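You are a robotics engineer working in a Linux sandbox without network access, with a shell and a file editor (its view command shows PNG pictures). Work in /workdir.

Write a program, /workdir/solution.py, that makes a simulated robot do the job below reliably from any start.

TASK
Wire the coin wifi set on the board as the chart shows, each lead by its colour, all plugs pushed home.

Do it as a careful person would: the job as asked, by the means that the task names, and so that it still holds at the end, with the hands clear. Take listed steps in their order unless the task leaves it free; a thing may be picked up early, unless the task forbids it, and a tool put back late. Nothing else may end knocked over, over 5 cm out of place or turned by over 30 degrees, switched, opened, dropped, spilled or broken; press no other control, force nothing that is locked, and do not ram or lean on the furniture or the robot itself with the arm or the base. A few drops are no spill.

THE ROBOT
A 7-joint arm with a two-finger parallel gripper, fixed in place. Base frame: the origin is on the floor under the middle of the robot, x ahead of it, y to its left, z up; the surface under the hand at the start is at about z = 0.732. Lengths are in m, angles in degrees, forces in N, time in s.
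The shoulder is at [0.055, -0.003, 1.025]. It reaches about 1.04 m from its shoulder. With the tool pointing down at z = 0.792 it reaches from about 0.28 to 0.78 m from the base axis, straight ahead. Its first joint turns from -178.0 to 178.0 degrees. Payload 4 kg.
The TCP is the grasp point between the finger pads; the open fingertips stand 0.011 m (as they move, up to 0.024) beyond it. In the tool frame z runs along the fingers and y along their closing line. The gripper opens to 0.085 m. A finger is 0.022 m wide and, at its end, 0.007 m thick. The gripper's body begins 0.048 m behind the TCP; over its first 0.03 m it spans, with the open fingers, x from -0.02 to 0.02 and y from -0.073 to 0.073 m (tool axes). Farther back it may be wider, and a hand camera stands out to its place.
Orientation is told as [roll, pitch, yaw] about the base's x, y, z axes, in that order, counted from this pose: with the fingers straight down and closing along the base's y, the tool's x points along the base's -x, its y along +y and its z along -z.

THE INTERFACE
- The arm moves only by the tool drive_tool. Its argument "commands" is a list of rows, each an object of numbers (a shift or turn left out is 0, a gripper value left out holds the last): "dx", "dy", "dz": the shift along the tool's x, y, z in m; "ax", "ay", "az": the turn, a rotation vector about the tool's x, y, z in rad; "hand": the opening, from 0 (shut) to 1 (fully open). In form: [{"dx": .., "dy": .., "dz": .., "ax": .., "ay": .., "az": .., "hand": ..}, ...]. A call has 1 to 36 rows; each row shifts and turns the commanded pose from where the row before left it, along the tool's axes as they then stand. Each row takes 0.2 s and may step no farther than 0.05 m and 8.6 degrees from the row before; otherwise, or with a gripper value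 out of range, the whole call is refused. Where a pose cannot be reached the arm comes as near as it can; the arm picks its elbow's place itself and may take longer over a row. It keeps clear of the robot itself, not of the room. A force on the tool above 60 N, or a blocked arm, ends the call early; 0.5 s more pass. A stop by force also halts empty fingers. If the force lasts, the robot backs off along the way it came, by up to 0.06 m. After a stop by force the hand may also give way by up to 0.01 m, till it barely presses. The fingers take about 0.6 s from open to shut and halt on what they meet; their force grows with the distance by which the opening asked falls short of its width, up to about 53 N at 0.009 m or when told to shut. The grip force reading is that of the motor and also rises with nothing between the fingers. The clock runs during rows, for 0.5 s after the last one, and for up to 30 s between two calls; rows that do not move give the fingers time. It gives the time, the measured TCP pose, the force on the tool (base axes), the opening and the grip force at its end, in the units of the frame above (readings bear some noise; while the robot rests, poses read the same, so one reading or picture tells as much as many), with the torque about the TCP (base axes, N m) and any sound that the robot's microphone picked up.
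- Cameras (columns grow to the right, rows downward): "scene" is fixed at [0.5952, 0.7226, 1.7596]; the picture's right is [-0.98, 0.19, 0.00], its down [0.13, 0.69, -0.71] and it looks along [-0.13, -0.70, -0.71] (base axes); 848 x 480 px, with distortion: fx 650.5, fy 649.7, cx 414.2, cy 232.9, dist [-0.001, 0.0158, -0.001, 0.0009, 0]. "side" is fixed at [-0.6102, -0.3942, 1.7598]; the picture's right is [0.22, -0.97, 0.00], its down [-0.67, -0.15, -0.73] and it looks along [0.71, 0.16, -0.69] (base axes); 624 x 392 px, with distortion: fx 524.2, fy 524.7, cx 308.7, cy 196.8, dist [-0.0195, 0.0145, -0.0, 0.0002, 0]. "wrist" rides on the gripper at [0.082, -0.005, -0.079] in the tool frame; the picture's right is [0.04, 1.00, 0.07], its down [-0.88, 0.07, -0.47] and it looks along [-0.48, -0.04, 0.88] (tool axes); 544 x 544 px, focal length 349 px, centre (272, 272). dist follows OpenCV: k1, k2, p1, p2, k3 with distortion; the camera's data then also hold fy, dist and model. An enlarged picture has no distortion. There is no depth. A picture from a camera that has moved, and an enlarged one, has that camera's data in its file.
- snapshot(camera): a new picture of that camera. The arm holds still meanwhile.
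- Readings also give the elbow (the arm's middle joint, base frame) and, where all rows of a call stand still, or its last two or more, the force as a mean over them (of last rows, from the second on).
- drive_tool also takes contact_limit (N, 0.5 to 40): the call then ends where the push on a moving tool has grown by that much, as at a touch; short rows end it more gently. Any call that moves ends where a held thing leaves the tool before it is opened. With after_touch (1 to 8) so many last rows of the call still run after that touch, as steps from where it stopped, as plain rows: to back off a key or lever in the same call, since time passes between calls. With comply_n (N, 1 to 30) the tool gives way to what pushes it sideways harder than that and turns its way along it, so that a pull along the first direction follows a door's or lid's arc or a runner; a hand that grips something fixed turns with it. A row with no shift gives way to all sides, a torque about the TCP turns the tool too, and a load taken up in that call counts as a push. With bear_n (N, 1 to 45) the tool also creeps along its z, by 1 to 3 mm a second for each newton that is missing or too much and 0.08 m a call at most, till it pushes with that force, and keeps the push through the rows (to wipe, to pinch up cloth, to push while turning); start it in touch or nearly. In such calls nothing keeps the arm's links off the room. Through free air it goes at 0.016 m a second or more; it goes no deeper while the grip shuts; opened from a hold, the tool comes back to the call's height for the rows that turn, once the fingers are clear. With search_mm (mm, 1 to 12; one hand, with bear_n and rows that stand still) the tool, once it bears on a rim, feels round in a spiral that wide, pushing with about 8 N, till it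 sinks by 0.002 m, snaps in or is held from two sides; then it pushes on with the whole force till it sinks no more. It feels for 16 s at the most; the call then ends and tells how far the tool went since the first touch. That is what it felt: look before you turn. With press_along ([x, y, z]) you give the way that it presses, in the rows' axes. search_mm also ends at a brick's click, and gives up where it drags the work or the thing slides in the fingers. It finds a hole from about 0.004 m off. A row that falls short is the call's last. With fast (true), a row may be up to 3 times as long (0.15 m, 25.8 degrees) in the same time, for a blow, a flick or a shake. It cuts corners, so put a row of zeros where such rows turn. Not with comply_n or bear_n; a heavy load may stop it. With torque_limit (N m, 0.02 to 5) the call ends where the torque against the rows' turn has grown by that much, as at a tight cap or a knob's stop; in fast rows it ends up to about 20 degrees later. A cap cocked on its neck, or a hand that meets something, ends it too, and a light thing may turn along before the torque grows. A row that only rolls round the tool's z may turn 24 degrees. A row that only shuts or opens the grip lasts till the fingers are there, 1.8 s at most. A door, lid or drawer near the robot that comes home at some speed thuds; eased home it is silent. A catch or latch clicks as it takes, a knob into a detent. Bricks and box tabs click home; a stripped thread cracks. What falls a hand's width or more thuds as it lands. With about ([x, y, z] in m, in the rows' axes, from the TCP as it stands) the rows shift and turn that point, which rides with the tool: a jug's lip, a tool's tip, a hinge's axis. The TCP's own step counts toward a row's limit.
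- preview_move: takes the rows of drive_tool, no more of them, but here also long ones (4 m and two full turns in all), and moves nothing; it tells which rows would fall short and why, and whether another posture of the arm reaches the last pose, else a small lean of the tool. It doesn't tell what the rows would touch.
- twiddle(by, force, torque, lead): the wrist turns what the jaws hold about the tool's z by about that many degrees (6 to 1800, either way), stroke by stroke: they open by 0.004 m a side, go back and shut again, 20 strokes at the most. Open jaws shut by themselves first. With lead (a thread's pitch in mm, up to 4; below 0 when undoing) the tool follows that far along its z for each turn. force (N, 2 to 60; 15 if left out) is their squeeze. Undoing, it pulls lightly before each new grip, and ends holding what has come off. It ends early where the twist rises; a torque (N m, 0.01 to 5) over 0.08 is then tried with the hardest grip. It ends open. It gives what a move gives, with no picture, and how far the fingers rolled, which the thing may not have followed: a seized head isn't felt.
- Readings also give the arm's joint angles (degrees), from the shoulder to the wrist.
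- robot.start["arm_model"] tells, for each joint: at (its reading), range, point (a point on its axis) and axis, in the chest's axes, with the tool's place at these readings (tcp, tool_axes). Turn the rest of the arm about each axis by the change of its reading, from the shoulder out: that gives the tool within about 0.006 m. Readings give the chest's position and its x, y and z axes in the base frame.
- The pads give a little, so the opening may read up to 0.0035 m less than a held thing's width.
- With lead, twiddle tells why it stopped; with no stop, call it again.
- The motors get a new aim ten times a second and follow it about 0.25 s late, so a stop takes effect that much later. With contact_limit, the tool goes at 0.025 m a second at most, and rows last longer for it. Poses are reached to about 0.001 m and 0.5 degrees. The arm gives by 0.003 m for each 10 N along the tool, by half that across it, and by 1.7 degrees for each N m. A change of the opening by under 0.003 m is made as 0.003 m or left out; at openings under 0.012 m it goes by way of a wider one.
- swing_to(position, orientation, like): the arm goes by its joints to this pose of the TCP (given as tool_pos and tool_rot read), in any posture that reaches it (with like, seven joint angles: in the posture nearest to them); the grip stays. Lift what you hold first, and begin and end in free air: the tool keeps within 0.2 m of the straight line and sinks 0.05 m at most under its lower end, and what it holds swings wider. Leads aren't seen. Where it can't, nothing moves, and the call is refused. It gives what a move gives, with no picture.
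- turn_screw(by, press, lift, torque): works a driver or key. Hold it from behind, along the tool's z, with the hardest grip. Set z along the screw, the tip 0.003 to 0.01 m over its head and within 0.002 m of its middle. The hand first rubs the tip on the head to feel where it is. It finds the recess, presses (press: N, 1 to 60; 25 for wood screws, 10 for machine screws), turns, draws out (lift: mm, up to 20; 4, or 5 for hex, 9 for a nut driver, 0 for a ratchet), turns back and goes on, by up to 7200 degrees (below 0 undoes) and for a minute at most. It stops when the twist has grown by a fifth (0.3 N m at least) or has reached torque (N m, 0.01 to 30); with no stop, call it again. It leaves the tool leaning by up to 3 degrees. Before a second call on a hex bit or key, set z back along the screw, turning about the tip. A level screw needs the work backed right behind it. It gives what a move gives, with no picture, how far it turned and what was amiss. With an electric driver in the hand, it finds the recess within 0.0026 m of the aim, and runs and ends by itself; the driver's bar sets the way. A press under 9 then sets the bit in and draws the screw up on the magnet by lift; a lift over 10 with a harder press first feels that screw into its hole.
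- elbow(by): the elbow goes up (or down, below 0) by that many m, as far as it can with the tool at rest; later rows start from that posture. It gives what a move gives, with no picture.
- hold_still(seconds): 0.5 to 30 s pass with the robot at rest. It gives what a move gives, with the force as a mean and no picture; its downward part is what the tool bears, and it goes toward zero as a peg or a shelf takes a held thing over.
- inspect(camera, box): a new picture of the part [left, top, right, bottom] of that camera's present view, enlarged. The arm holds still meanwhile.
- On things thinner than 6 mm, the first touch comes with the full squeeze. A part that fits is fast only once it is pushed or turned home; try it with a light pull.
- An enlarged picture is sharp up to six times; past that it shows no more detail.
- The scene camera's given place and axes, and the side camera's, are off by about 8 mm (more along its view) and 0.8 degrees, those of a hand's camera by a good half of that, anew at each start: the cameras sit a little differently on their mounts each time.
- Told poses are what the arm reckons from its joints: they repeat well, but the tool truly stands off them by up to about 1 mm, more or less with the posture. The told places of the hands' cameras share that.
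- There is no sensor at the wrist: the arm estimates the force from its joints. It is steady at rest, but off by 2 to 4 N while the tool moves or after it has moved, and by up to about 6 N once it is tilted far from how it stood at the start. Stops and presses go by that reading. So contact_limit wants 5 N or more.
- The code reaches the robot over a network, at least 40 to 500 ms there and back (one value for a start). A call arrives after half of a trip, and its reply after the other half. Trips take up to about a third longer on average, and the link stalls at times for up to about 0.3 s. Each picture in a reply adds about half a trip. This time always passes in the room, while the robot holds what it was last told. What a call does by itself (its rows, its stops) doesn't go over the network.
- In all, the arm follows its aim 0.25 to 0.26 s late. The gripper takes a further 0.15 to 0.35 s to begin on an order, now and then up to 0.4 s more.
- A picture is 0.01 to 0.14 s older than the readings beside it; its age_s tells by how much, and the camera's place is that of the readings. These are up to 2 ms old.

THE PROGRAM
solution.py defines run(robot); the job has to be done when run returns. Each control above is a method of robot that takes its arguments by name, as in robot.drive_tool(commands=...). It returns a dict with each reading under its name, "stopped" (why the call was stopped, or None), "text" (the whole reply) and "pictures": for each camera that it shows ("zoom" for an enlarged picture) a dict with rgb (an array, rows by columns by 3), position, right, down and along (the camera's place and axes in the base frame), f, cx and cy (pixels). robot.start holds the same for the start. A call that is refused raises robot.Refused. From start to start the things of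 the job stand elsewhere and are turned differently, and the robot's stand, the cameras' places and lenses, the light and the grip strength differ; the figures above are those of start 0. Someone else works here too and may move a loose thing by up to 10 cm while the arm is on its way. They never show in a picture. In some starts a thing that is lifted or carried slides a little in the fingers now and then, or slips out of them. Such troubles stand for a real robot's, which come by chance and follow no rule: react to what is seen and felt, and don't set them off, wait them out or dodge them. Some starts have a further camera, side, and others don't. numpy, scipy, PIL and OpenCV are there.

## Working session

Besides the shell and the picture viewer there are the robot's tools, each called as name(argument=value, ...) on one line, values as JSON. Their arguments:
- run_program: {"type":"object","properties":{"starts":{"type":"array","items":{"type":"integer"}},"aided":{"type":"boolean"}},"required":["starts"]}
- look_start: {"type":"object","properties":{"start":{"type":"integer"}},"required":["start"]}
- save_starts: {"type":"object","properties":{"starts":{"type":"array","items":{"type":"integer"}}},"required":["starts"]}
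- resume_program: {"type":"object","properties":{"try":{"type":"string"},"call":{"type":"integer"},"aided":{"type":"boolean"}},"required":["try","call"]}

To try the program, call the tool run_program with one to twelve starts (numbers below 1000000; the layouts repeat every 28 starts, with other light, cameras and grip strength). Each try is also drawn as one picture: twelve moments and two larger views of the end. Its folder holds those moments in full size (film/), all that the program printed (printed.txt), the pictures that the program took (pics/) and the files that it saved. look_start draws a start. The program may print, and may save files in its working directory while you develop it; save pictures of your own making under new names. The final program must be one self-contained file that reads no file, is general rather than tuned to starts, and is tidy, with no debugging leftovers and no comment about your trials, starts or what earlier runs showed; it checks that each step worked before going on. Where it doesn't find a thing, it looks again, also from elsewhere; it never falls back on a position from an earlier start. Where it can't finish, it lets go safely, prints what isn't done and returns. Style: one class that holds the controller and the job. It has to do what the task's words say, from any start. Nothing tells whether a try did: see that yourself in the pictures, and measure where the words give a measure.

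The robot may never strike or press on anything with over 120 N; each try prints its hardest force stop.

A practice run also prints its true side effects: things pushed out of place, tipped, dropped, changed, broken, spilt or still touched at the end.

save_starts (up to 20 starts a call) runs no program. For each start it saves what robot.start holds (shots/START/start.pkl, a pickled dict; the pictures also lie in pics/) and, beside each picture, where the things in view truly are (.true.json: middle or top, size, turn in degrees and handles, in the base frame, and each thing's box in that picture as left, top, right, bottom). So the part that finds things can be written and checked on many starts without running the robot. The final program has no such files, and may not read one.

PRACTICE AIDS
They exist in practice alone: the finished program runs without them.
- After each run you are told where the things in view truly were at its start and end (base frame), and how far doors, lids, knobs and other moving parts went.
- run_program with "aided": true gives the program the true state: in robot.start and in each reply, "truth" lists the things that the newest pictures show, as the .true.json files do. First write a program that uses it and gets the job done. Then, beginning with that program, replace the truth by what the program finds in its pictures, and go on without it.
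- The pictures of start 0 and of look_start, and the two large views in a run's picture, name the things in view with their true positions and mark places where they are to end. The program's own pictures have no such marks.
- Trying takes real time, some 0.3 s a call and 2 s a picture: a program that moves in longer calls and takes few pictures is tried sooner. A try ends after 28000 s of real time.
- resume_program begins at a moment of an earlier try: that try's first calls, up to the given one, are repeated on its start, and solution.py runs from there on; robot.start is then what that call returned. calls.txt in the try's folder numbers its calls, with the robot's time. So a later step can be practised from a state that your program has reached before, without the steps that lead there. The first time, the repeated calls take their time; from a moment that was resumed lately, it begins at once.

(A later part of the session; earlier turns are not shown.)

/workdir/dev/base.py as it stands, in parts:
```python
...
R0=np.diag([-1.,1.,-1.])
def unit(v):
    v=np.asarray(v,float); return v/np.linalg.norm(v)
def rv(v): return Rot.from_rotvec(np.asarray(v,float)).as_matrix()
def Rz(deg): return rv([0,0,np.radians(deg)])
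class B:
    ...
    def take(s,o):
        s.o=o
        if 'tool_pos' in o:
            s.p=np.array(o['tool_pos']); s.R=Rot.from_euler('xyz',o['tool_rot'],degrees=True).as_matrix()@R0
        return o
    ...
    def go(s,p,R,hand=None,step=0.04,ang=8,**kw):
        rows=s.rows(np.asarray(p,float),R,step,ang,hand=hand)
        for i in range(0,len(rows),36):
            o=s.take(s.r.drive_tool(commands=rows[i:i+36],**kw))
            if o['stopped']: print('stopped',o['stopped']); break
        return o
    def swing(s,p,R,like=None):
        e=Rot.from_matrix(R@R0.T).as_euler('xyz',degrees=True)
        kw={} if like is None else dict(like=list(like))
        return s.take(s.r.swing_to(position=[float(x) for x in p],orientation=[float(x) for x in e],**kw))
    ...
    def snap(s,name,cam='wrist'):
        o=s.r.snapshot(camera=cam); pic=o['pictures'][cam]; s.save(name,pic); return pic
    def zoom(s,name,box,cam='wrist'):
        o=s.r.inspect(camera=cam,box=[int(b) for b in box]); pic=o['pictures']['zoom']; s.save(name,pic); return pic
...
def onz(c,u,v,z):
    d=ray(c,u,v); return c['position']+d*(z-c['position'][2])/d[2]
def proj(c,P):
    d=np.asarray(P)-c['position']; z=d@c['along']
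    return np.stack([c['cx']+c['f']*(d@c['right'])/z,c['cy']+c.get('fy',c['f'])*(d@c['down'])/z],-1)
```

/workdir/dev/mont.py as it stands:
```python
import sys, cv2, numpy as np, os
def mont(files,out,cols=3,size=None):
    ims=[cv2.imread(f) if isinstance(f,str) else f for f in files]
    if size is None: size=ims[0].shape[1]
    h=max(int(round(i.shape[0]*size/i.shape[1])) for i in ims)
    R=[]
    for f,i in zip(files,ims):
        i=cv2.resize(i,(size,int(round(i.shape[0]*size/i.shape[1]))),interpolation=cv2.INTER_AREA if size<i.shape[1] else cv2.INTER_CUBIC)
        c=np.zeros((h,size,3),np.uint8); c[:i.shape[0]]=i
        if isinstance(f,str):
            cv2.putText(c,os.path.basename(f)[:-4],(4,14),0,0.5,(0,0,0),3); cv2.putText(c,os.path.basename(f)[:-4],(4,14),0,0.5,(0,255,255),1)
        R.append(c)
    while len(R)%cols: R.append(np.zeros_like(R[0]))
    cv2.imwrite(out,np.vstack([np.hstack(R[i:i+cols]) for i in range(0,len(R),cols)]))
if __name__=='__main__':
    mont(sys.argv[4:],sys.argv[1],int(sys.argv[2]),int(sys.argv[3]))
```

View /workdir/pics/a.png

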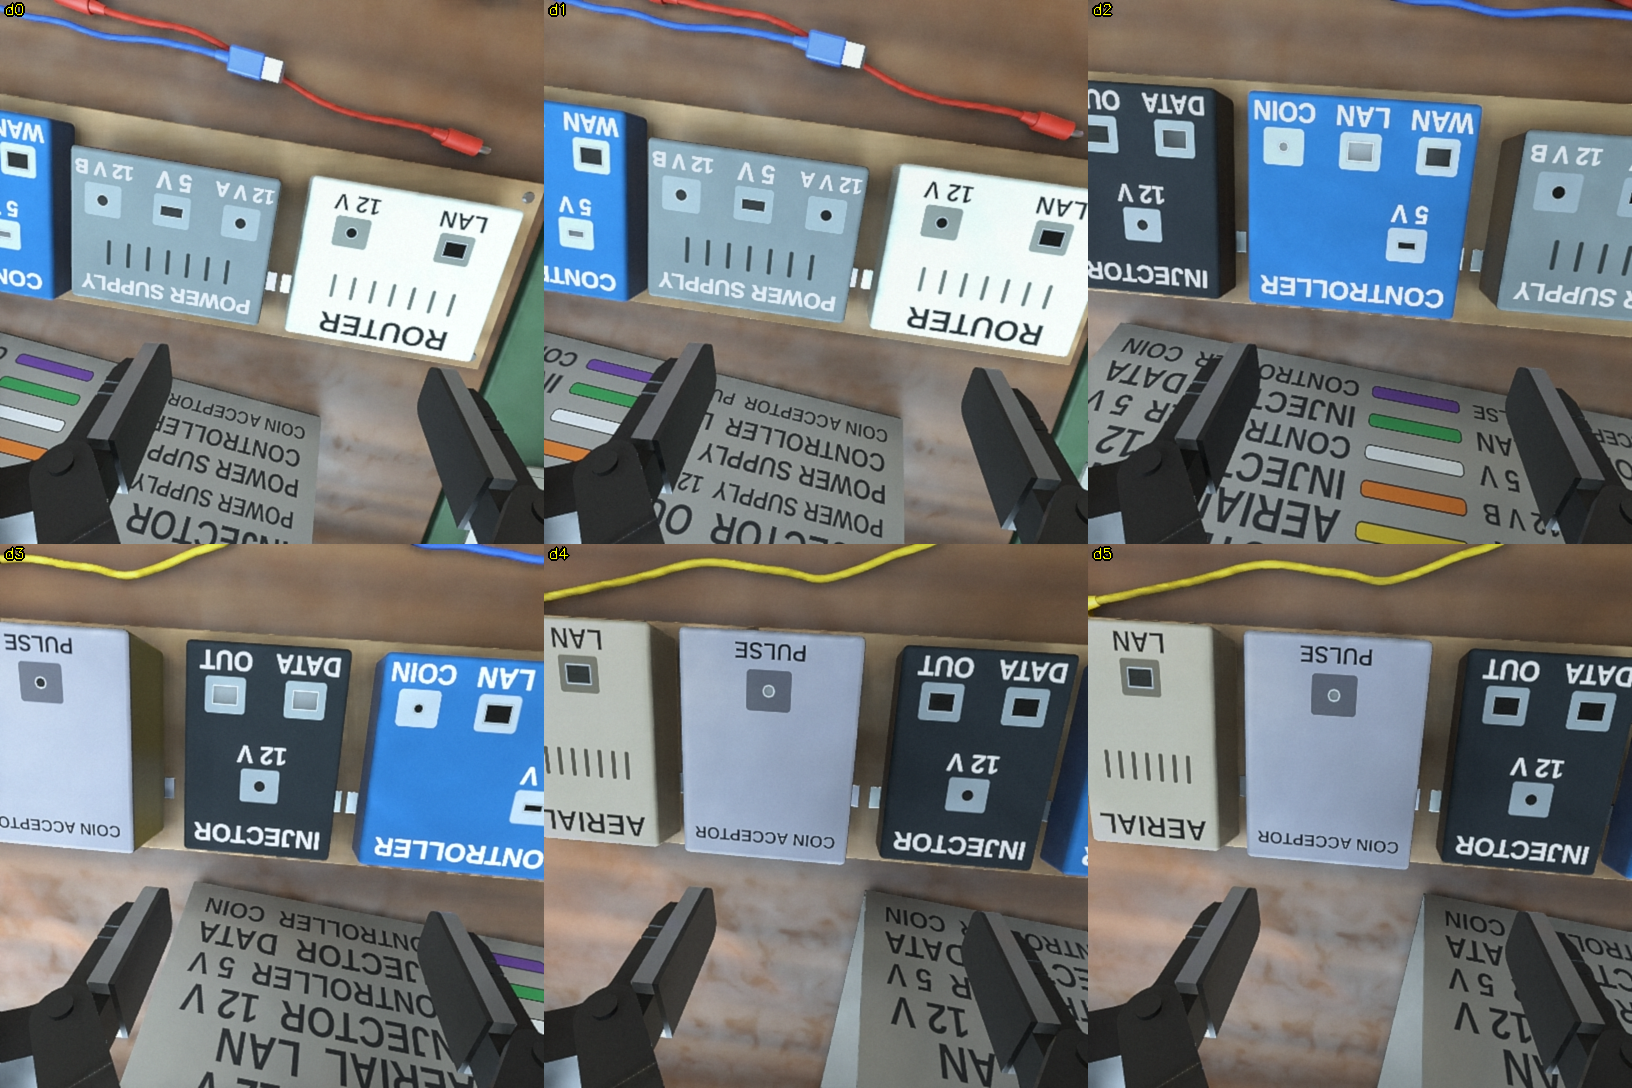

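View /workdir/pics/c.png

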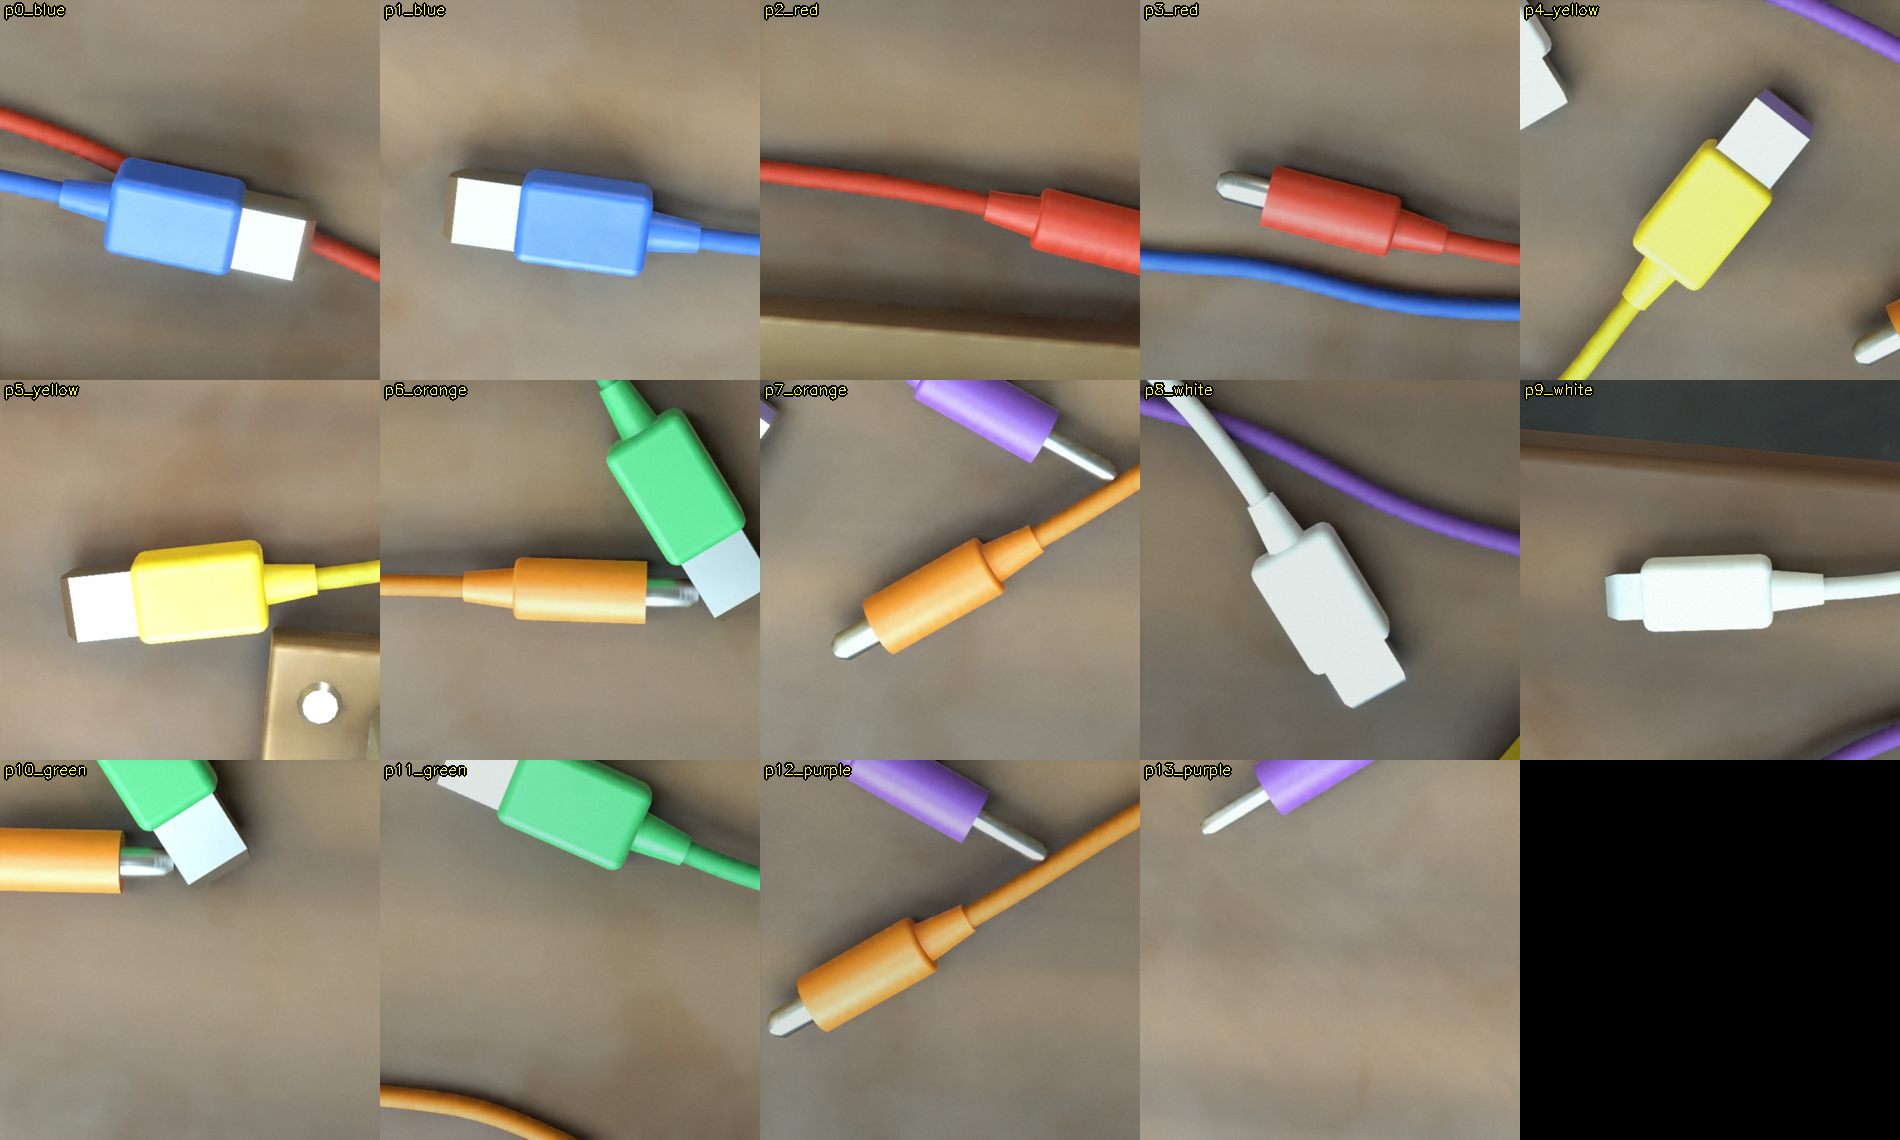

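View /workdir/pics/b.png

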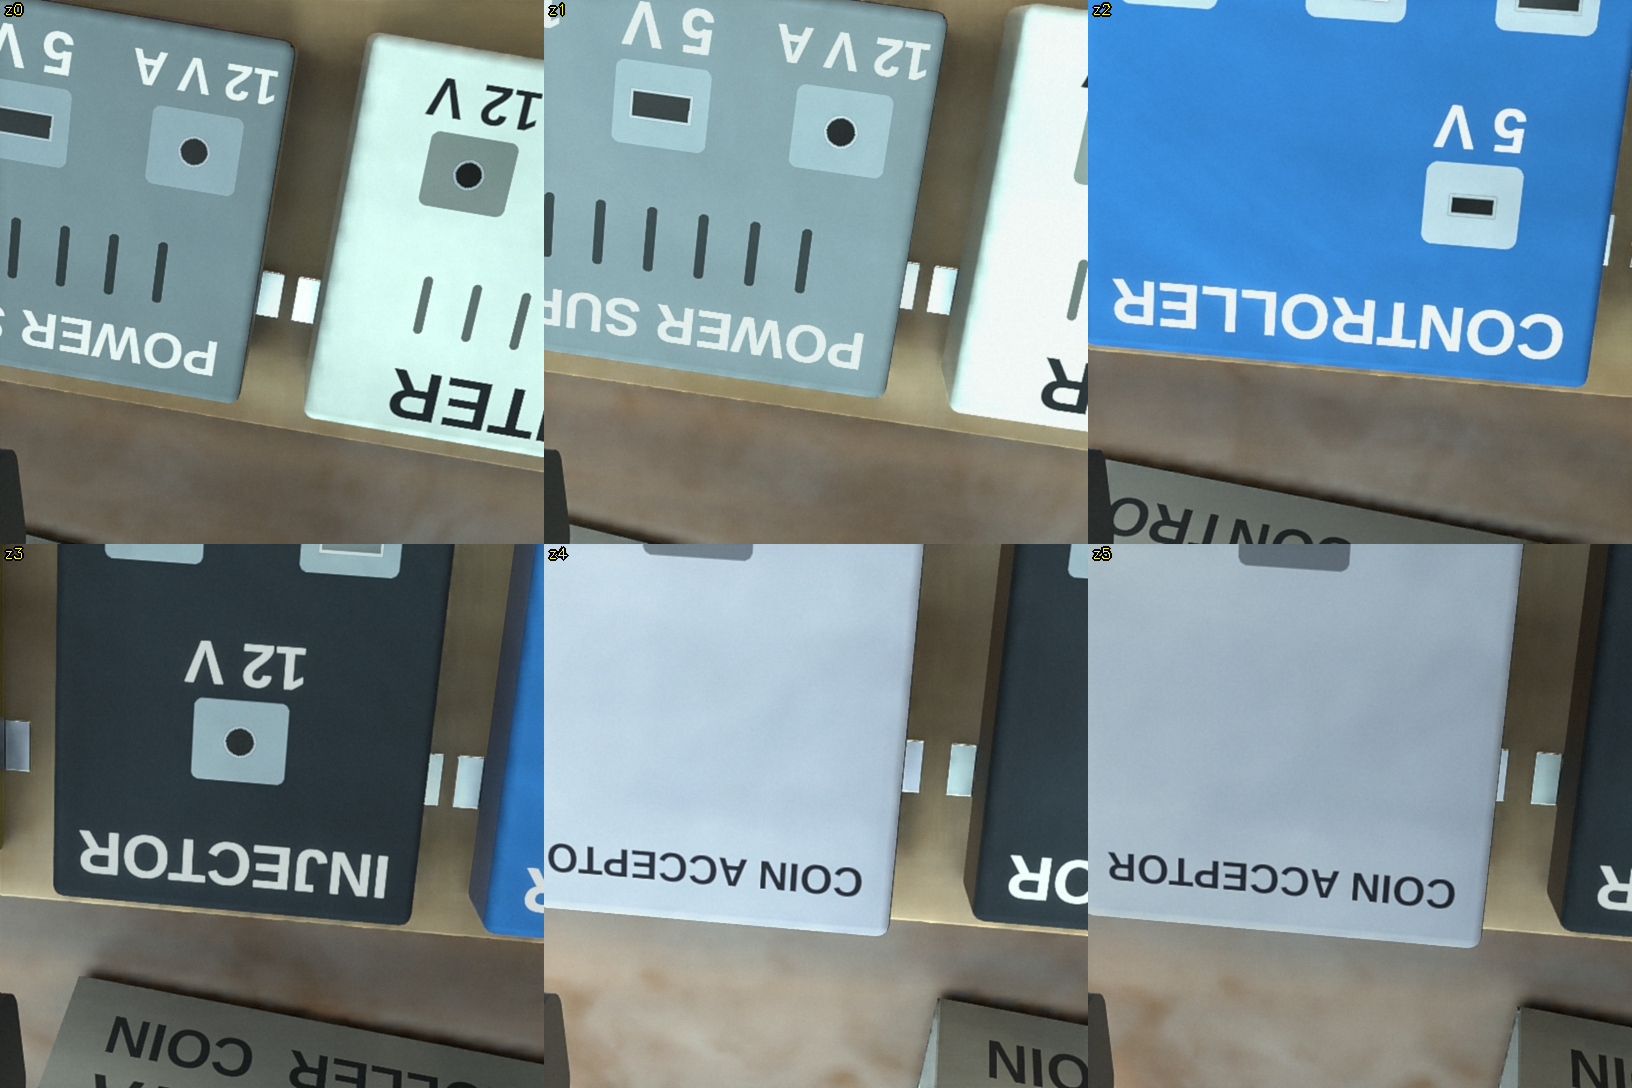

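```bash
cd /workdir; python3 -c "
import pickle, json, os, numpy as np
for i in range(28):
    if not os.path.exists(f'shots/{i}/start.pkl'): continue
    T=json.load(open(f'shots/{i}/pics/000_scene.true.json'))['things']
    L={t['name'].split()[0]:np.array(t['corners']) for t in T if 'lead' in t['name']}
    out=[]
    for t in T:
        if 'plug' in t['name']:
            c=np.array(t['centre']); k=t['name'].split()[0]
            if k not in L: continue
            e=L[k]; e=e[np.argmin(np.linalg.norm(e-c,axis=1))]; d=c-e
            a=np.degrees(np.arctan2(d[1],d[0]))
            out.append('%s%4d/%3d/%2d'%(k[0],(a-t['yaw']+180)%360-180,t.get('tilt',0),round(1000*(t['foot_top_z'][1]-t['foot_top_z'][0]))))
    print(i,' '.join(out), set(t['name'] for t in T if 'plug' not in t['name'] and 'lead' not in t['name']), min(t['foot_top_z'][0] for t in T if 'plug' in t['name']))
S=set()
for i in range(28):
    if not os.path.exists(f'shots/{i}/start.pkl'): continue
    for c in ['scene','wrist','side']:
        T=json.load(open(f'shots/{i}/pics/000_{c}.true.json'))['things']
        S|={(t['name'],tuple(t.get('size',()))) for t in T}
print(sorted(S))
"; grep -v "^\[{\|^blue\|^red\|^yel\|^ora\|^whi\|^gre\|^pur" runs/003_start0/printed.txt | grep -i "reach\|stop\|joint a" | cut -c1-250
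```

```text
0 b  92/ 92/16 b  90/ 90/12 r  89/ 90/11 r  89/ 90/11 y  89/ 88/13 y  88/ 90/12 o  89/ 90/11 o  91/ 90/11 w  91/ 88/10 w  89/ 90/ 8 set() 0.732
1 b  90/ 84/16 b  91/ 90/11 r  90/ 90/12 r  86/ 88/14 y  89/ 90/11 y  91/ 90/11 o  90/ 90/10 o  90/ 90/10 w  91/ 90/ 9 w  91/ 90/ 8 set() 0.727
2 b  91/ 90/11 b  89/ 90/11 r  89/ 90/12 r  90/ 90/10 y  89/ 87/14 y  90/ 90/11 o  90/ 90/12 o  88/ 90/12 w  90/ 90/ 8 w  88/ 90/ 7 set() 0.728
3 b  92/ 90/12 b  90/ 88/14 r  92/ 90/12 r  89/ 90/12 y  91/ 90/12 y  90/ 88/14 o  91/ 87/13 o  88/ 90/11 w  92/ 89/10 w  86/ 90/ 8 set() 0.729
4 b  89/ 90/11 b  90/ 90/11 r  88/ 87/12 r  92/ 90/11 y  91/ 88/12 y  88/ 90/11 o  90/ 90/10 o  88/ 90/10 w  89/ 90/ 9 w  91/ 90/ 8 set() 0.728
5 b  88/ 82/19 b  91/ 90/11 r  92/ 87/17 r  89/ 90/14 y  91/ 90/11 y  90/ 90/11 o  91/ 90/12 o  90/ 90/12 w  91/ 90/ 8 w  92/ 90/ 7 set() 0.732
6 b  90/ 90/12 b  87/ 90/12 r  91/ 90/12 r  88/ 90/11 y  91/ 90/12 y  88/ 90/12 o  89/ 90/12 o  87/ 90/11 w  88/ 90/ 9 w  89/ 90/ 8 set() 0.73
7 b  90/ 88/13 b  91/ 90/12 r  87/ 90/11 r  91/ 90/11 y  88/ 90/12 y  91/ 88/13 o  91/ 90/11 o  91/ 90/11 w  89/ 90/ 9 w  87/ 86/10 set() 0.725
8 b  88/ 90/12 b  89/ 90/12 r  90/ 90/11 r  90/ 90/12 y  87/ 90/12 y  91/ 90/12 o  91/ 90/12 o  89/ 90/11 w  91/ 87/12 w  91/ 90/ 8 set() 0.728
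9 b  91/ 90/12 b  90/ 90/12 r  90/ 90/11 r  90/ 90/11 y  90/ 89/12 y  87/ 90/12 o  89/ 90/12 o  90/ 90/12 w  90/ 90/ 9 w  86/ 90/ 8 set() 0.739
10 b  90/ 88/13 b  90/ 90/12 r  88/ 90/11 r  91/ 90/11 y  88/ 90/12 y  90/ 90/12 o  90/ 90/11 o  90/ 90/11 w  89/ 90/ 9 w  87/ 90/ 8 set() 0.738
11 b  89/ 88/14 b  90/ 90/12 r  90/ 90/11 r  90/ 90/11 y  89/ 90/12 y  89/ 89/12 o  87/ 90/11 o  90/ 90/11 w  90/ 90/ 9 w  90/ 90/ 8 set() 0.733
12 b  91/ 90/12 b  91/ 90/12 r  89/ 90/12 r  89/ 88/13 y  90/ 90/12 y  88/ 90/12 o  90/ 90/12 o  91/ 90/12 w  89/ 87/11 w  91/ 90/ 8 set() 0.727
13 b  89/ 90/11 b  89/ 90/11 r  89/ 89/13 r  90/ 90/12 y  91/ 90/11 y  87/ 90/11 o  91/ 90/12 o  89/ 90/12 w  90/ 89/ 9 w  89/ 90/ 8 set() 0.734
14 b  92/ 90/12 b  88/ 89/12 r  91/ 90/11 r  88/ 90/11 y  90/ 90/12 y  90/ 90/12 o  91/ 90/13 o  91/ 84/15 w  88/ 90/ 9 w  90/ 90/ 8 set() 0.725
15 b  88/ 90/12 b  89/ 90/12 r  92/ 90/13 r  91/ 90/13 y  90/ 86/15 y  88/ 90/12 o  89/ 89/13 o  89/ 90/13 w  89/ 90/ 9 w  91/ 90/ 8 set() 0.724
17 b  91/ 90/11 b  88/ 90/11 r  88/ 90/11 r  90/ 90/11 y  90/ 90/11 y  87/ 90/11 o  91/ 90/11 o  92/ 90/11 w  90/ 90/ 9 w  87/ 90/ 8 set() 0.735
18 b  89/ 90/12 b  90/ 90/12 r  92/ 90/12 r  90/ 90/12 y  89/ 87/14 y  90/ 90/12 o  89/ 90/11 o  87/ 90/11 w  90/ 90/ 9 w  91/ 88/ 9 set() 0.733
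19 b  90/ 90/12 b  89/ 87/14 r  90/ 90/12 r  90/ 87/14 y  89/ 89/12 y  87/ 80/19 o  88/ 88/14 o  90/ 90/11 w  90/ 90/ 9 w  88/ 90/ 8 set() 0.724
20 b  89/ 90/12 b  95/114/29 r  89/ 90/11 r  88/ 90/11 y  89/ 90/12 y  88/ 90/12 o  90/ 90/11 o  91/ 90/11 w  92/ 89/ 9 w  88/ 90/ 8 set() 0.725
21 b  90/ 87/14 b  89/ 89/12 r  88/ 90/10 r  89/ 90/10 y  91/ 82/17 y  89/ 90/11 o  90/ 90/10 o  90/ 90/10 w  92/ 90/ 8 w  88/ 90/ 7 set() 0.725
22 b  90/ 93/16 b  90/ 90/11 r  90/ 85/16 r  90/ 90/11 y  89/ 90/11 y  89/ 90/11 o  89/ 90/11 o  89/ 90/11 w  91/ 90/ 9 w  88/ 90/ 8 set() 0.737
23 b  90/ 90/11 b  89/ 90/11 r  88/ 90/12 r  88/ 88/13 y  89/ 87/14 y  90/ 89/13 o  90/ 90/12 o  88/ 90/10 w  88/ 87/11 w  88/ 90/ 7 set() 0.734
24 b  90/ 90/12 b  88/ 90/12 r  88/ 86/15 r  89/ 90/13 y  89/ 90/12 y  91/ 90/12 o  89/ 90/11 o  89/ 90/11 w  91/ 88/10 w  89/ 90/ 8 set() 0.734
25 b  89/ 90/11 b  90/ 90/11 r  90/ 90/11 r  90/ 90/11 y  90/ 89/12 y  89/ 90/12 o  91/ 90/11 o  89/ 90/11 w  89/ 90/ 9 w  91/ 90/ 8 set() 0.738
26 b  88/ 90/11 b  89/ 90/11 r  90/ 88/15 r  91/ 90/15 y  89/ 90/11 y  88/ 89/13 o  88/ 89/13 o  90/ 90/12 w  88/ 90/ 9 w  89/ 90/ 8 set() 0.729
27 b  90/ 90/12 b  91/ 90/12 r  90/ 89/12 r  90/ 90/11 y  89/ 90/12 y  89/ 87/13 o  92/ 90/11 o  90/ 90/11 w  88/ 90/ 9 w  88/ 88/10 set() 0.736
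[('blue lead', ()), ('blue plug', (0.014, 0.011, 0.042)), ('blue plug', (0.014, 0.011, 0.043)), ('blue plug', (0.014, 0.012, 0.043)), ('blue plug', (0.015, 0.012, 0.044)), ('blue plug', (0.015, 0.012, 0.045)), ('green lead', ()), ('orange lead', ()), ('orange plug', (0.01, 0.01, 0.039)), ('orange plug', (0.011, 0.011, 0.04)), ('orange plug', (0.011, 0.011, 0.041)), ('red lead', ()), ('red plug', (0.01, 0.01, 0.039)), ('red plug', (0.011, 0.011, 0.04)), ('red plug', (0.011, 0.011, 0.041)), ('white lead', ()), ('white plug', (0.012, 0.007, 0.036)), ('white plug', (0.012, 0.008, 0.036)), ('white plug', (0.012, 0.008, 0.037)), ('white plug', (0.012, 0.008, 0.038)), ('white plug', (0.015, 0.008, 0.038)), ('white plug', (0.015, 0.008, 0.039)), ('white plug', (0.015, 0.009, 0.039)), ('white plug', (0.015, 0.009, 0.04)), ('white plug', (0.016, 0.009, 0.04)), ('white plug', (0.016, 0.009, 0.041)), ('yellow lead', ()), ('yellow plug', (0.014, 0.011, 0.042)), ('yellow plug', (0.014, 0.011, 0.043)), ('yellow plug', (0.014, 0.012, 0.043)), ('yellow plug', (0.015, 0.012, 0.044)), ('yellow plug', (0.015, 0.012, 0.045))]
joint angles: [2.0, 73.9, 88.3, 32.8, -79.1, 115.0, -175.1]
out of reach, approached as far as the arm can: row 13 (row 13: joint 7 at its end (1 is at the shoulder); short by 0.017 m and 1.0 degrees)
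joint angles: [-1.1, 76.5, 95.7, 31.0, -87.1, 117.4, -175.2]
out of reach, approached as far as the arm can: row 2 (row 2: joint 6, 7 at its end (1 is at the shoulder); short by 0.027 m and 2.0 degrees)
joint angles: [-17.1, 74.5, 79.5, 30.4, -69.2, 112.8, -163.7]
joint angles: [-28.3, 75.0, 80.6, 26.7, -68.8, 113.1, -155.4]
joint angles: [-45.7, 77.3, 81.2, 2.5, -75.7, 116.3, -162.7]
out of reach, approached as far as the arm can: row 4 (row 4: joint 4, 6 at its end (1 is at the shoulder); short by 0.031 m and 0.0 degrees)
joint angles: [-46.8, 77.4, 81.0, 1.9, -75.6, 116.1, -162.1]
out of reach, approached as far as the arm can: row 1 (row 1: joint 4, 6 at its end (1 is at the shoulder); short by 0.023 m and 0.0 degrees)
```

```bash
cd /workdir; cat >> dev/base.py <<'EOF'
class Arm:
    def __init__(s,start):
        m=start['arm_model']; c=np.array(start['chest position'])
        s.at=np.radians(m['at']); s.lim=np.radians(m['range']); s.pt=np.array(m['point'])+c
        s.ax=np.array([unit(a) for a in m['axis']]); s.tcp=np.array(m['tcp'])+c
        s.Rt=Rot.from_euler('xyz',start['tool_rot'],degrees=True).as_matrix()@R0
        s.Rt=Rot.from_matrix(np.array(m['tool_axes']).T).as_matrix()
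        s.K=np.array([[[0,-a[2],a[1]],[a[2],0,-a[0]],[-a[1],a[0],0]] for a in s.ax]); s.K2=s.K@s.K
    def fk(s,q):
        d=q-s.at; Rs=np.eye(3)+np.sin(d)[:,None,None]*s.K+(1-np.cos(d))[:,None,None]*s.K2
        R=np.eye(3); t=np.zeros(3); P=np.zeros((7,3)); A=np.zeros((7,3))
        for i in range(7):
            P[i]=R@s.pt[i]+t; A[i]=R@s.ax[i]
            R=R@Rs[i]; t=P[i]-R@s.pt[i]
        p=R@s.tcp+t
        return p,R@s.Rt,np.vstack([np.cross(A,p-P).T,A.T]),P
    def ik(s,p,R,q,it=60,lam=0.02):
        q=q.copy()
        for _ in range(it):
            pp,RR,J,_=s.fk(q); e=np.r_[p-pp,Rot.from_matrix(R@RR.T).as_rotvec()]
            if np.linalg.norm(e)<1e-4: break
            dq=J.T@np.linalg.solve(J@J.T+lam**2*np.eye(6),e); dq*=min(1,0.4/np.abs(dq).max())
            q=np.clip(q+dq,s.lim[:,0],s.lim[:,1])
        return q,np.linalg.norm(e)
EOF
cat > dev/e2.py <<'EOF'
def run(robot):
    import os
    print(os.cpu_count(), os.getcwd(), os.path.exists('/workdir/dev/base.py'))
    b=B(robot); arm=Arm(robot.start)
    sc=robot.start['pictures']['scene']; w=robot.start['pictures']['wrist']
    Rc=b.R.T@np.stack([w['right'],w['down'],w['along']],1); pc=b.R.T@(w['position']-b.p)
    devs=[onz(sc,u,v,0.775) for u,v in [(268,318),(304,262),(334,221),(358,188),(378,157),(395,134)]]
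    u=unit(devs[-1]-devs[0]); n=np.cross([0,0,1],u)
    yaw=np.degrees(np.arctan2(n[1],n[0])); print(yaw)
    def view(t,dist,az,tilt,roll=0):
        R=Rz(az)@rv([0,np.radians(-tilt),0])@Rz(roll)@rv([0,np.radians(-28),0])@Rz(180)@R0
        return t-R@Rc[:,2]*dist-R@pc,R
    p,R=view(devs[2]-0.12*n,0.42,yaw,0)
    t=time.time()
    o=b.swing(p,R,[yaw,0,0,90,0,60,0]); print(o['text'],time.time()-t,p)
    b.snap('v_top')
    o=robot.preview_move(commands=[dict(dz=0.1),dict(dx=0.6)]); print(o)
    o=robot.preview_move(commands=[dict(dz=0.1),dict(dx=0.1)]); print(o)
    k=0
    for i,d in enumerate(devs):
        t0=d-0.03*n; az=np.degrees(np.arctan2(t0[1],t0[0]-0.06))
        for (dist,a,tilt,roll) in [(0.22,yaw,0,0),(0.22,az,20,50),(0.22,az,20,-50)]:
            p,R=view(t0,dist,a,tilt,roll)
            o=b.go(p,R); print(k,o['joint angles'],np.round((b.p-p)*1000,1),np.degrees(Rot.from_matrix(b.R@R.T).as_rotvec()).round(2),[x for x in o if 'reach' in x],o['wrist_force'])
            b.snap(f'v{k:02d}'); b.zoom(f'z{k:02d}',[272-110,272-110,272+110,272+110]); k+=1
    p,R=view(devs[2]-0.17*n,0.25,yaw,0)
    b.go(p,R)
    for h in [1,0.75,0.5,0.3,0.18,0.0]:
        o=b.take(robot.drive_tool(commands=[dict(hand=h),{},{}])); print(h,o['gripper_width'],o['tool_pos'],o['tool_rot'],o['time'])
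        b.snap(f'f{int(h*100):03d}')
    b.zoom('fz',[272-90,272-20,272+90,272+160])
    for c in ['scene','side']:
        cam=robot.start['pictures'][c]; x,y=proj(cam,b.p-0.06*b.R[:,2]); b.zoom('g'+c,[x-110,y-70,x+110,y+70],c)
    for i in range(10):
        o=b.take(robot.drive_tool(commands=[dict(dx=0.0003)])); print(o['tool_pos'],o['tool_rot'],o['time'],o['wrist_force'])
    print(o)
EOF
cat dev/base.py dev/e2.py > solution.py
```

```text
(no output)
```

run_program(starts=[0])

```text
start 0: the program ran to its end; ended at 103 s after 84 calls; force stops 0; side effects: none; picture: runs/004_start0/film.png
truly, at the start (base frame, m): blue lead middle [0.397, -0.276, 0.735]; blue plug middle [0.537, -0.098, 0.742], turned -39.0 degrees; blue plug middle [0.254, -0.453, 0.738], turned 144.0 degrees; red lead middle [0.546, -0.087, 0.735]; red plug middle [0.635, 0.01, 0.738], turned -42.0 degrees; red plug middle [0.458, -0.184, 0.738], turned 138.0 degrees; yellow lead middle [0.318, -0.443, 0.736]; yellow plug middle [0.33, -0.278, 0.739], turned 24.0 degrees; yellow plug middle [0.254, -0.607, 0.738], turned 159.0 degrees; orange lead middle [0.436, -0.097, 0.735]; orange plug middle [0.552, 0.038, 0.738], turned -29.0 degrees; orange plug middle [0.366, -0.248, 0.738], turned -178.0 degrees; white lead middle [0.172, -0.357, 0.735]; white plug middle [0.282, -0.297, 0.737], turned -88.0 degrees; white plug middle [0.102, -0.462, 0.736], turned 155.0 degrees; green lead middle [0.427, 0.016, 0.735]
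truly, at the end (base frame, m): blue lead middle [0.397, -0.276, 0.735]; blue plug middle [0.537, -0.098, 0.742], turned -39.0 degrees; blue plug middle [0.254, -0.453, 0.738], turned 144.0 degrees; red lead middle [0.546, -0.087, 0.735]; red plug middle [0.635, 0.01, 0.738], turned -42.0 degrees; red plug middle [0.458, -0.184, 0.738], turned 138.0 degrees; yellow lead middle [0.318, -0.443, 0.736]; yellow plug middle [0.33, -0.278, 0.739], turned 24.0 degrees; yellow plug middle [0.254, -0.607, 0.738], turned 159.0 degrees; orange lead middle [0.436, -0.097, 0.735]; orange plug middle [0.552, 0.038, 0.738], turned -29.0 degrees; orange plug middle [0.366, -0.248, 0.738], turned -178.0 degrees; white lead middle [0.172, -0.357, 0.735]; white plug middle [0.282, -0.297, 0.737], turned -88.0 degrees; white plug middle [0.102, -0.462, 0.736], turned 155.0 degrees; green lead middle [0.427, 0.016, 0.735]
79.7, 76.9, -87.8, 114.7, -63.1, -104.6, 39.6] [-0.2  0.4 -0.4] [-0.23 -0.12 -0.32] [] [-1.6, 0.0, -0.2]
15 [-107.6, 81.6, -100.4, 83.1, -93.2, -73.5, 171.1] [ 1.2 -1.1 -0.4] [ 0.15 -0.09  0.58] [] [-1.5, -0.8, 0.0]
16 [-112.5, 83.8, -100.8, 91.2, -88.9, -67.8, 175.6] [ 10.2 -14.5   6. ] [ 12.14   3.92 -12.06] ['out of reach, approached as far as the arm can'] [-1.1, -0.9, 0.7]
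17 [-87.3, 79.0, -88.6, 106.9, -59.8, -102.5, 47.1] [0.1 1.4 0.2] [-0.16  0.05 -0.14] [] [-1.3, 0.1, -0.2]
1 0.0853 [0.3934, -0.2235, 0.9169] [0.1, 27.9, 147.9] 79.5
0.75 0.064 [0.3934, -0.2235, 0.9169] [0.1, 27.9, 147.9] 81.9
0.5 0.0421 [0.3934, -0.2235, 0.9169] [0.1, 27.9, 147.9] 84.1
0.3 0.0251 [0.3934, -0.2235, 0.9169] [0.1, 27.9, 147.9] 86.4
0.18 0.0151 [0.3935, -0.2235, 0.9169] [0.1, 27.9, 147.9] 88.7
0.0 0.0 [0.3934, -0.2235, 0.9169] [0.1, 27.9, 147.9] 90.9
[0.3934, -0.2235, 0.9169] [0.1, 27.9, 147.9] 93.7 [-2.1, -2.5, -0.3]
[0.3944, -0.2236, 0.917] [0.1, 27.9, 147.9] 94.7 [-2.3, -2.2, -0.2]
[0.3943, -0.2236, 0.917] [0.1, 27.9, 147.9] 95.7 [-2.3, -2.2, -0.1]
[0.3941, -0.2243, 0.9178] [0.1, 27.9, 147.9] 96.7 [-1.8, -2.1, -0.3]
[0.394, -0.2242, 0.9178] [0.1, 27.9, 147.9] 97.7 [-1.8, -2.3, -0.2]
[0.3953, -0.2243, 0.9176] [0.1, 27.9, 147.9] 98.7 [-2.3, -2.3, -0.1]
[0.3952, -0.2244, 0.9176] [0.1, 27.9, 147.9] 99.7 [-2.3, -2.2, 0.0]
[0.3954, -0.2246, 0.9187] [0.1, 27.9, 147.9] 100.7 [-2.3, -2.5, 0.3]
[0.3953, -0.2246, 0.9187] [0.1, 27.9, 147.9] 101.7 [-2.3, -2.6, 0.3]
[0.396, -0.2256, 0.9184] [0.1, 27.9, 147.9] 102.7 [-2.2, -2.2, -0.2]
{'stopped': None, 'text': "time: 102.7\ntool_pos: [0.396, -0.2256, 0.9184]\ntool_rot: [0.1, 27.9, 147.9]\nwrist_force: [-2.2, -2.2, -0.2]\nwrist_torque: [0.2, -0.41, 0.23]\ngripper_width: 0.0\ngrasp_force: 39.7\njoint angles: [-87.0, 66.7, -109.6, 131.6, -92.3, -84.0, 97.7]\nelbow: [0.066, -0.384, 1.197]\njoints allow a turn about the tool's z of: [270.0, -70.0]\nchest position: [-0.0002, -0.0001, 1.0249]\nchest axes: [[1.0, 0.0, 0.0], [0.0, 1.0, 0.0], [0.0, 0.0, 1.0]]", 'time': 102.7, 'tool_pos': [0.396, -0.2256, 0.9184], 'tool_rot': [0.1, 27.9, 147.9], 'wrist_force': [-2.2, -2.2, -0.2], 'wrist_torque': [0.2, -0.41, 0.23], 'gripper_width':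 0.0, 'grasp_force': 39.7, 'joint angles': [-87.0, 66.7, -109.6, 131.6, -92.3, -84.0, 97.7], 'elbow': [0.066, -0.384, 1.197], "joints allow a turn about the tool's z of": [270.0, -70.0], 'chest position': [-0.0002, -0.0001, 1.0249], 'chest axes': [[1.0, 0.0, 0.0], [0.0, 1.0, 0.0], [0.0, 0.0, 1.0]], 'pictures': {}}
```

```bash
cd /workdir; head -40 runs/004_start0/printed.txt | cut -c1-700; cd runs/004_start0; python3 ../../dev/mont.py ../../pics/a.png 3 544 v_top.png v06.png v07.png f100.png f030.png fz.png gscene.png gside.png z07.png
```

```text
2 /workdir/runs/004_start0 True
-32.18901031995491
time: 7.2
tool_pos: [0.4333, -0.2576, 1.0866]
tool_rot: [-0.1, 27.7, 147.5]
wrist_force: [-0.5, -0.7, -0.5]
wrist_torque: [0.04, -0.2, 0.08]
gripper_width: 0.0853
grasp_force: 0.1
joint angles: [-50.5, 1.4, -14.8, 104.3, -1.8, 46.7, 4.2]
elbow: [0.0609, -0.01, 1.4448]
chest position: [-0.0002, -0.0001, 1.0249]
chest axes: [[1.0, 0.0, 0.0], [0.0, 1.0, 0.0], [0.0, 0.0, 1.0]] 3.0465359687805176 [ 0.43360839 -0.25725628  1.08660574]
{'stopped': None, 'text': 'would fall short: row 2 (row 2: joint 4 at its end (1 is at the shoulder); short by 0.295 m and 0.0 degrees; no clear posture reaches the last pose from here)', 'would fall short': 'row 2 (row 2: joint 4 at its end (1 is at the shoulder); short by 0.295 m and 0.0 degrees; no clear posture reaches the last pose from here)', 'pictures': {}}
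{'stopped': None, 'text': 'every row is in reach', 'every row is in reach': '', 'pictures': {}}
0 [1.5, 35.7, -1.8, 95.7, 35.6, 29.8, -63.3] [ 0.4  0.5 -1.2] [-0.13 -0.04 -0.06] [] [-1.3, -1.3, 0.2]
1 [-37.3, 39.2, -18.2, 106.4, 107.7, -22.5, -39.8] [0.  0.1 1.4] [-0.23  0.09  0.23] [] [-0.3, -1.7, 0.9]
2 [47.1, 46.5, 52.8, 114.2, -49.9, 3.5, -25.3] [ 0.1  0.1 -0.2] [ 0.18 -0.32  0.05] [] [-1.8, -2.2, 0.4]
3 [4.6, 30.8, 28.6, 109.1, -25.6, 17.4, 7.9] [-0.2 -0.1  0.5] [0.18 0.12 0.34] [] [-1.8, -0.8, 0.3]
4 [-74.9, 46.8, -51.9, 115.0, 15.2, 3.0, 63.0] [ 0.3 -0.2 -0.1] [-0.49 -0.12 -0.27] [] [-0.9, -1.4, 0.1]
5 [-26.3, 40.6, -39.6, 120.2, -79.6, -56.6, 21.2] [-0.4  0.4 -0.4] [ 0.04  0.03 -0.05] [] [-1.3, -1.4, -0.3]
6 [-69.9, 39.4, -54.1, 111.3, -106.5, -32.6, 117.5] [-0.4  0.4 -0.8] [0.13 0.04 0.14] [] [-0.5, -0.7, -1.0]
7 [-86.3, 42.6, -45.9, 118.0, -67.0, 6.3, 144.1] [ 0.1 -0.3  0.3] [ 0.05 -0.04  0.04] [] [-0.9, -2.5, 0.3]
8 [-55.9, 67.1, -80.4, 122.7, -70.7, -97.6, 27.9] [0.8 0.3 0.4] [-0.06 -0.05 -0.26] [] [-2.2, -0.3, 0.3]
9 [-94.0, 58.0, -79.0, 107.6, -96.8, -50.8, 131.5] [ 0.1 -0.4 -0.2] [-0.11 -0.17  0.19] [] [-2.7, -1.4, 0.0]
10 [-110.1, 68.1, -81.7, 116.4, -87.5, -33.0, 174.9] [-0.  -0.5  0.7] [ 0.12  0.5  -1.1 ] [] [-0.2, -1.2, -0.8]
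11 [-68.3, 70.1, -82.9, 121.7, -68.8, -100.3, 30.7] [ 0.1  1.  -0.1] [-0.09 -0.11  0.18] [] [-1.4, 0.2, -0.3]
12 [-104.2, 74.6, -93.7, 96.2, -93.7, -66.6, 152.8] [-0.  -0.8 -0.6] [ 0.28 -0.06  0.23] [] [-1.6, -0.8, 0.6]
13 [-115.9, 74.8, -87.8, 108.5, -88.2, -44.3, 175.3] [ 3.3 -1.7  1.1] [ 2.84  1.2  -4.32] ['out of reach, approached as far as the arm can'] [-1.8, -1.3, 0.2]
14 [-79.7, 76.9, -87.8, 114.7, -63.1, -104.6, 39.6] [-0.2  0.4 -0.4] [-0.23 -0.12 -0.32] [] [-1.6, 0.0, -0.2]
15 [-107.6, 81.6, -100.4, 83.1, -93.2, -73.5, 171.1] [ 1.2 -1.1 -0.4] [ 0.15 -0.09  0.58] [] [-1.5, -0.8, 0.0]
16 [-112.5, 83.8, -100.8, 91.2, -88.9, -67.8, 175.6] [ 10.2 -14.5   6. ] [ 12.14   3.92 -12.06] ['out of reach, approached as far as the arm can'] [-1.1, -0.9, 0.7]
17 [-87.3, 79.0, -88.6, 106.9, -59.8, -102.5, 47.1] [0.1 1.4 0.2] [-0.16  0.05 -0.14] [] [-1.3, 0.1, -0.2]
1 0.0853 [0.3934, -0.2235, 0.9169] [0.1, 27.9, 147.9] 79.5
0.75 0.064 [0.3934, -0.2235, 0.9169] [0.1, 27.9, 147.9] 81.9
0.5 0.0421 [0.3934, -0.2235, 0.9169] [0.1, 27.9, 147.9] 84.1
0.3 0.0251 [0.3934, -0.2235, 0.9169] [0.1, 27.9, 147.9] 86.4
0.18 0.0151 [0.3935, -0.2235, 0.9169] [0.1, 27.9, 147.9] 88.7
0.0 0.0 [0.3934, -0.2235, 0.9169] [0.1, 27.9, 147.9] 90.9
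[0.3934, -0.2235, 0.9169] [0.1, 27.9, 147.9] 93.7 [-2.1, -2.5, -0.3]
```

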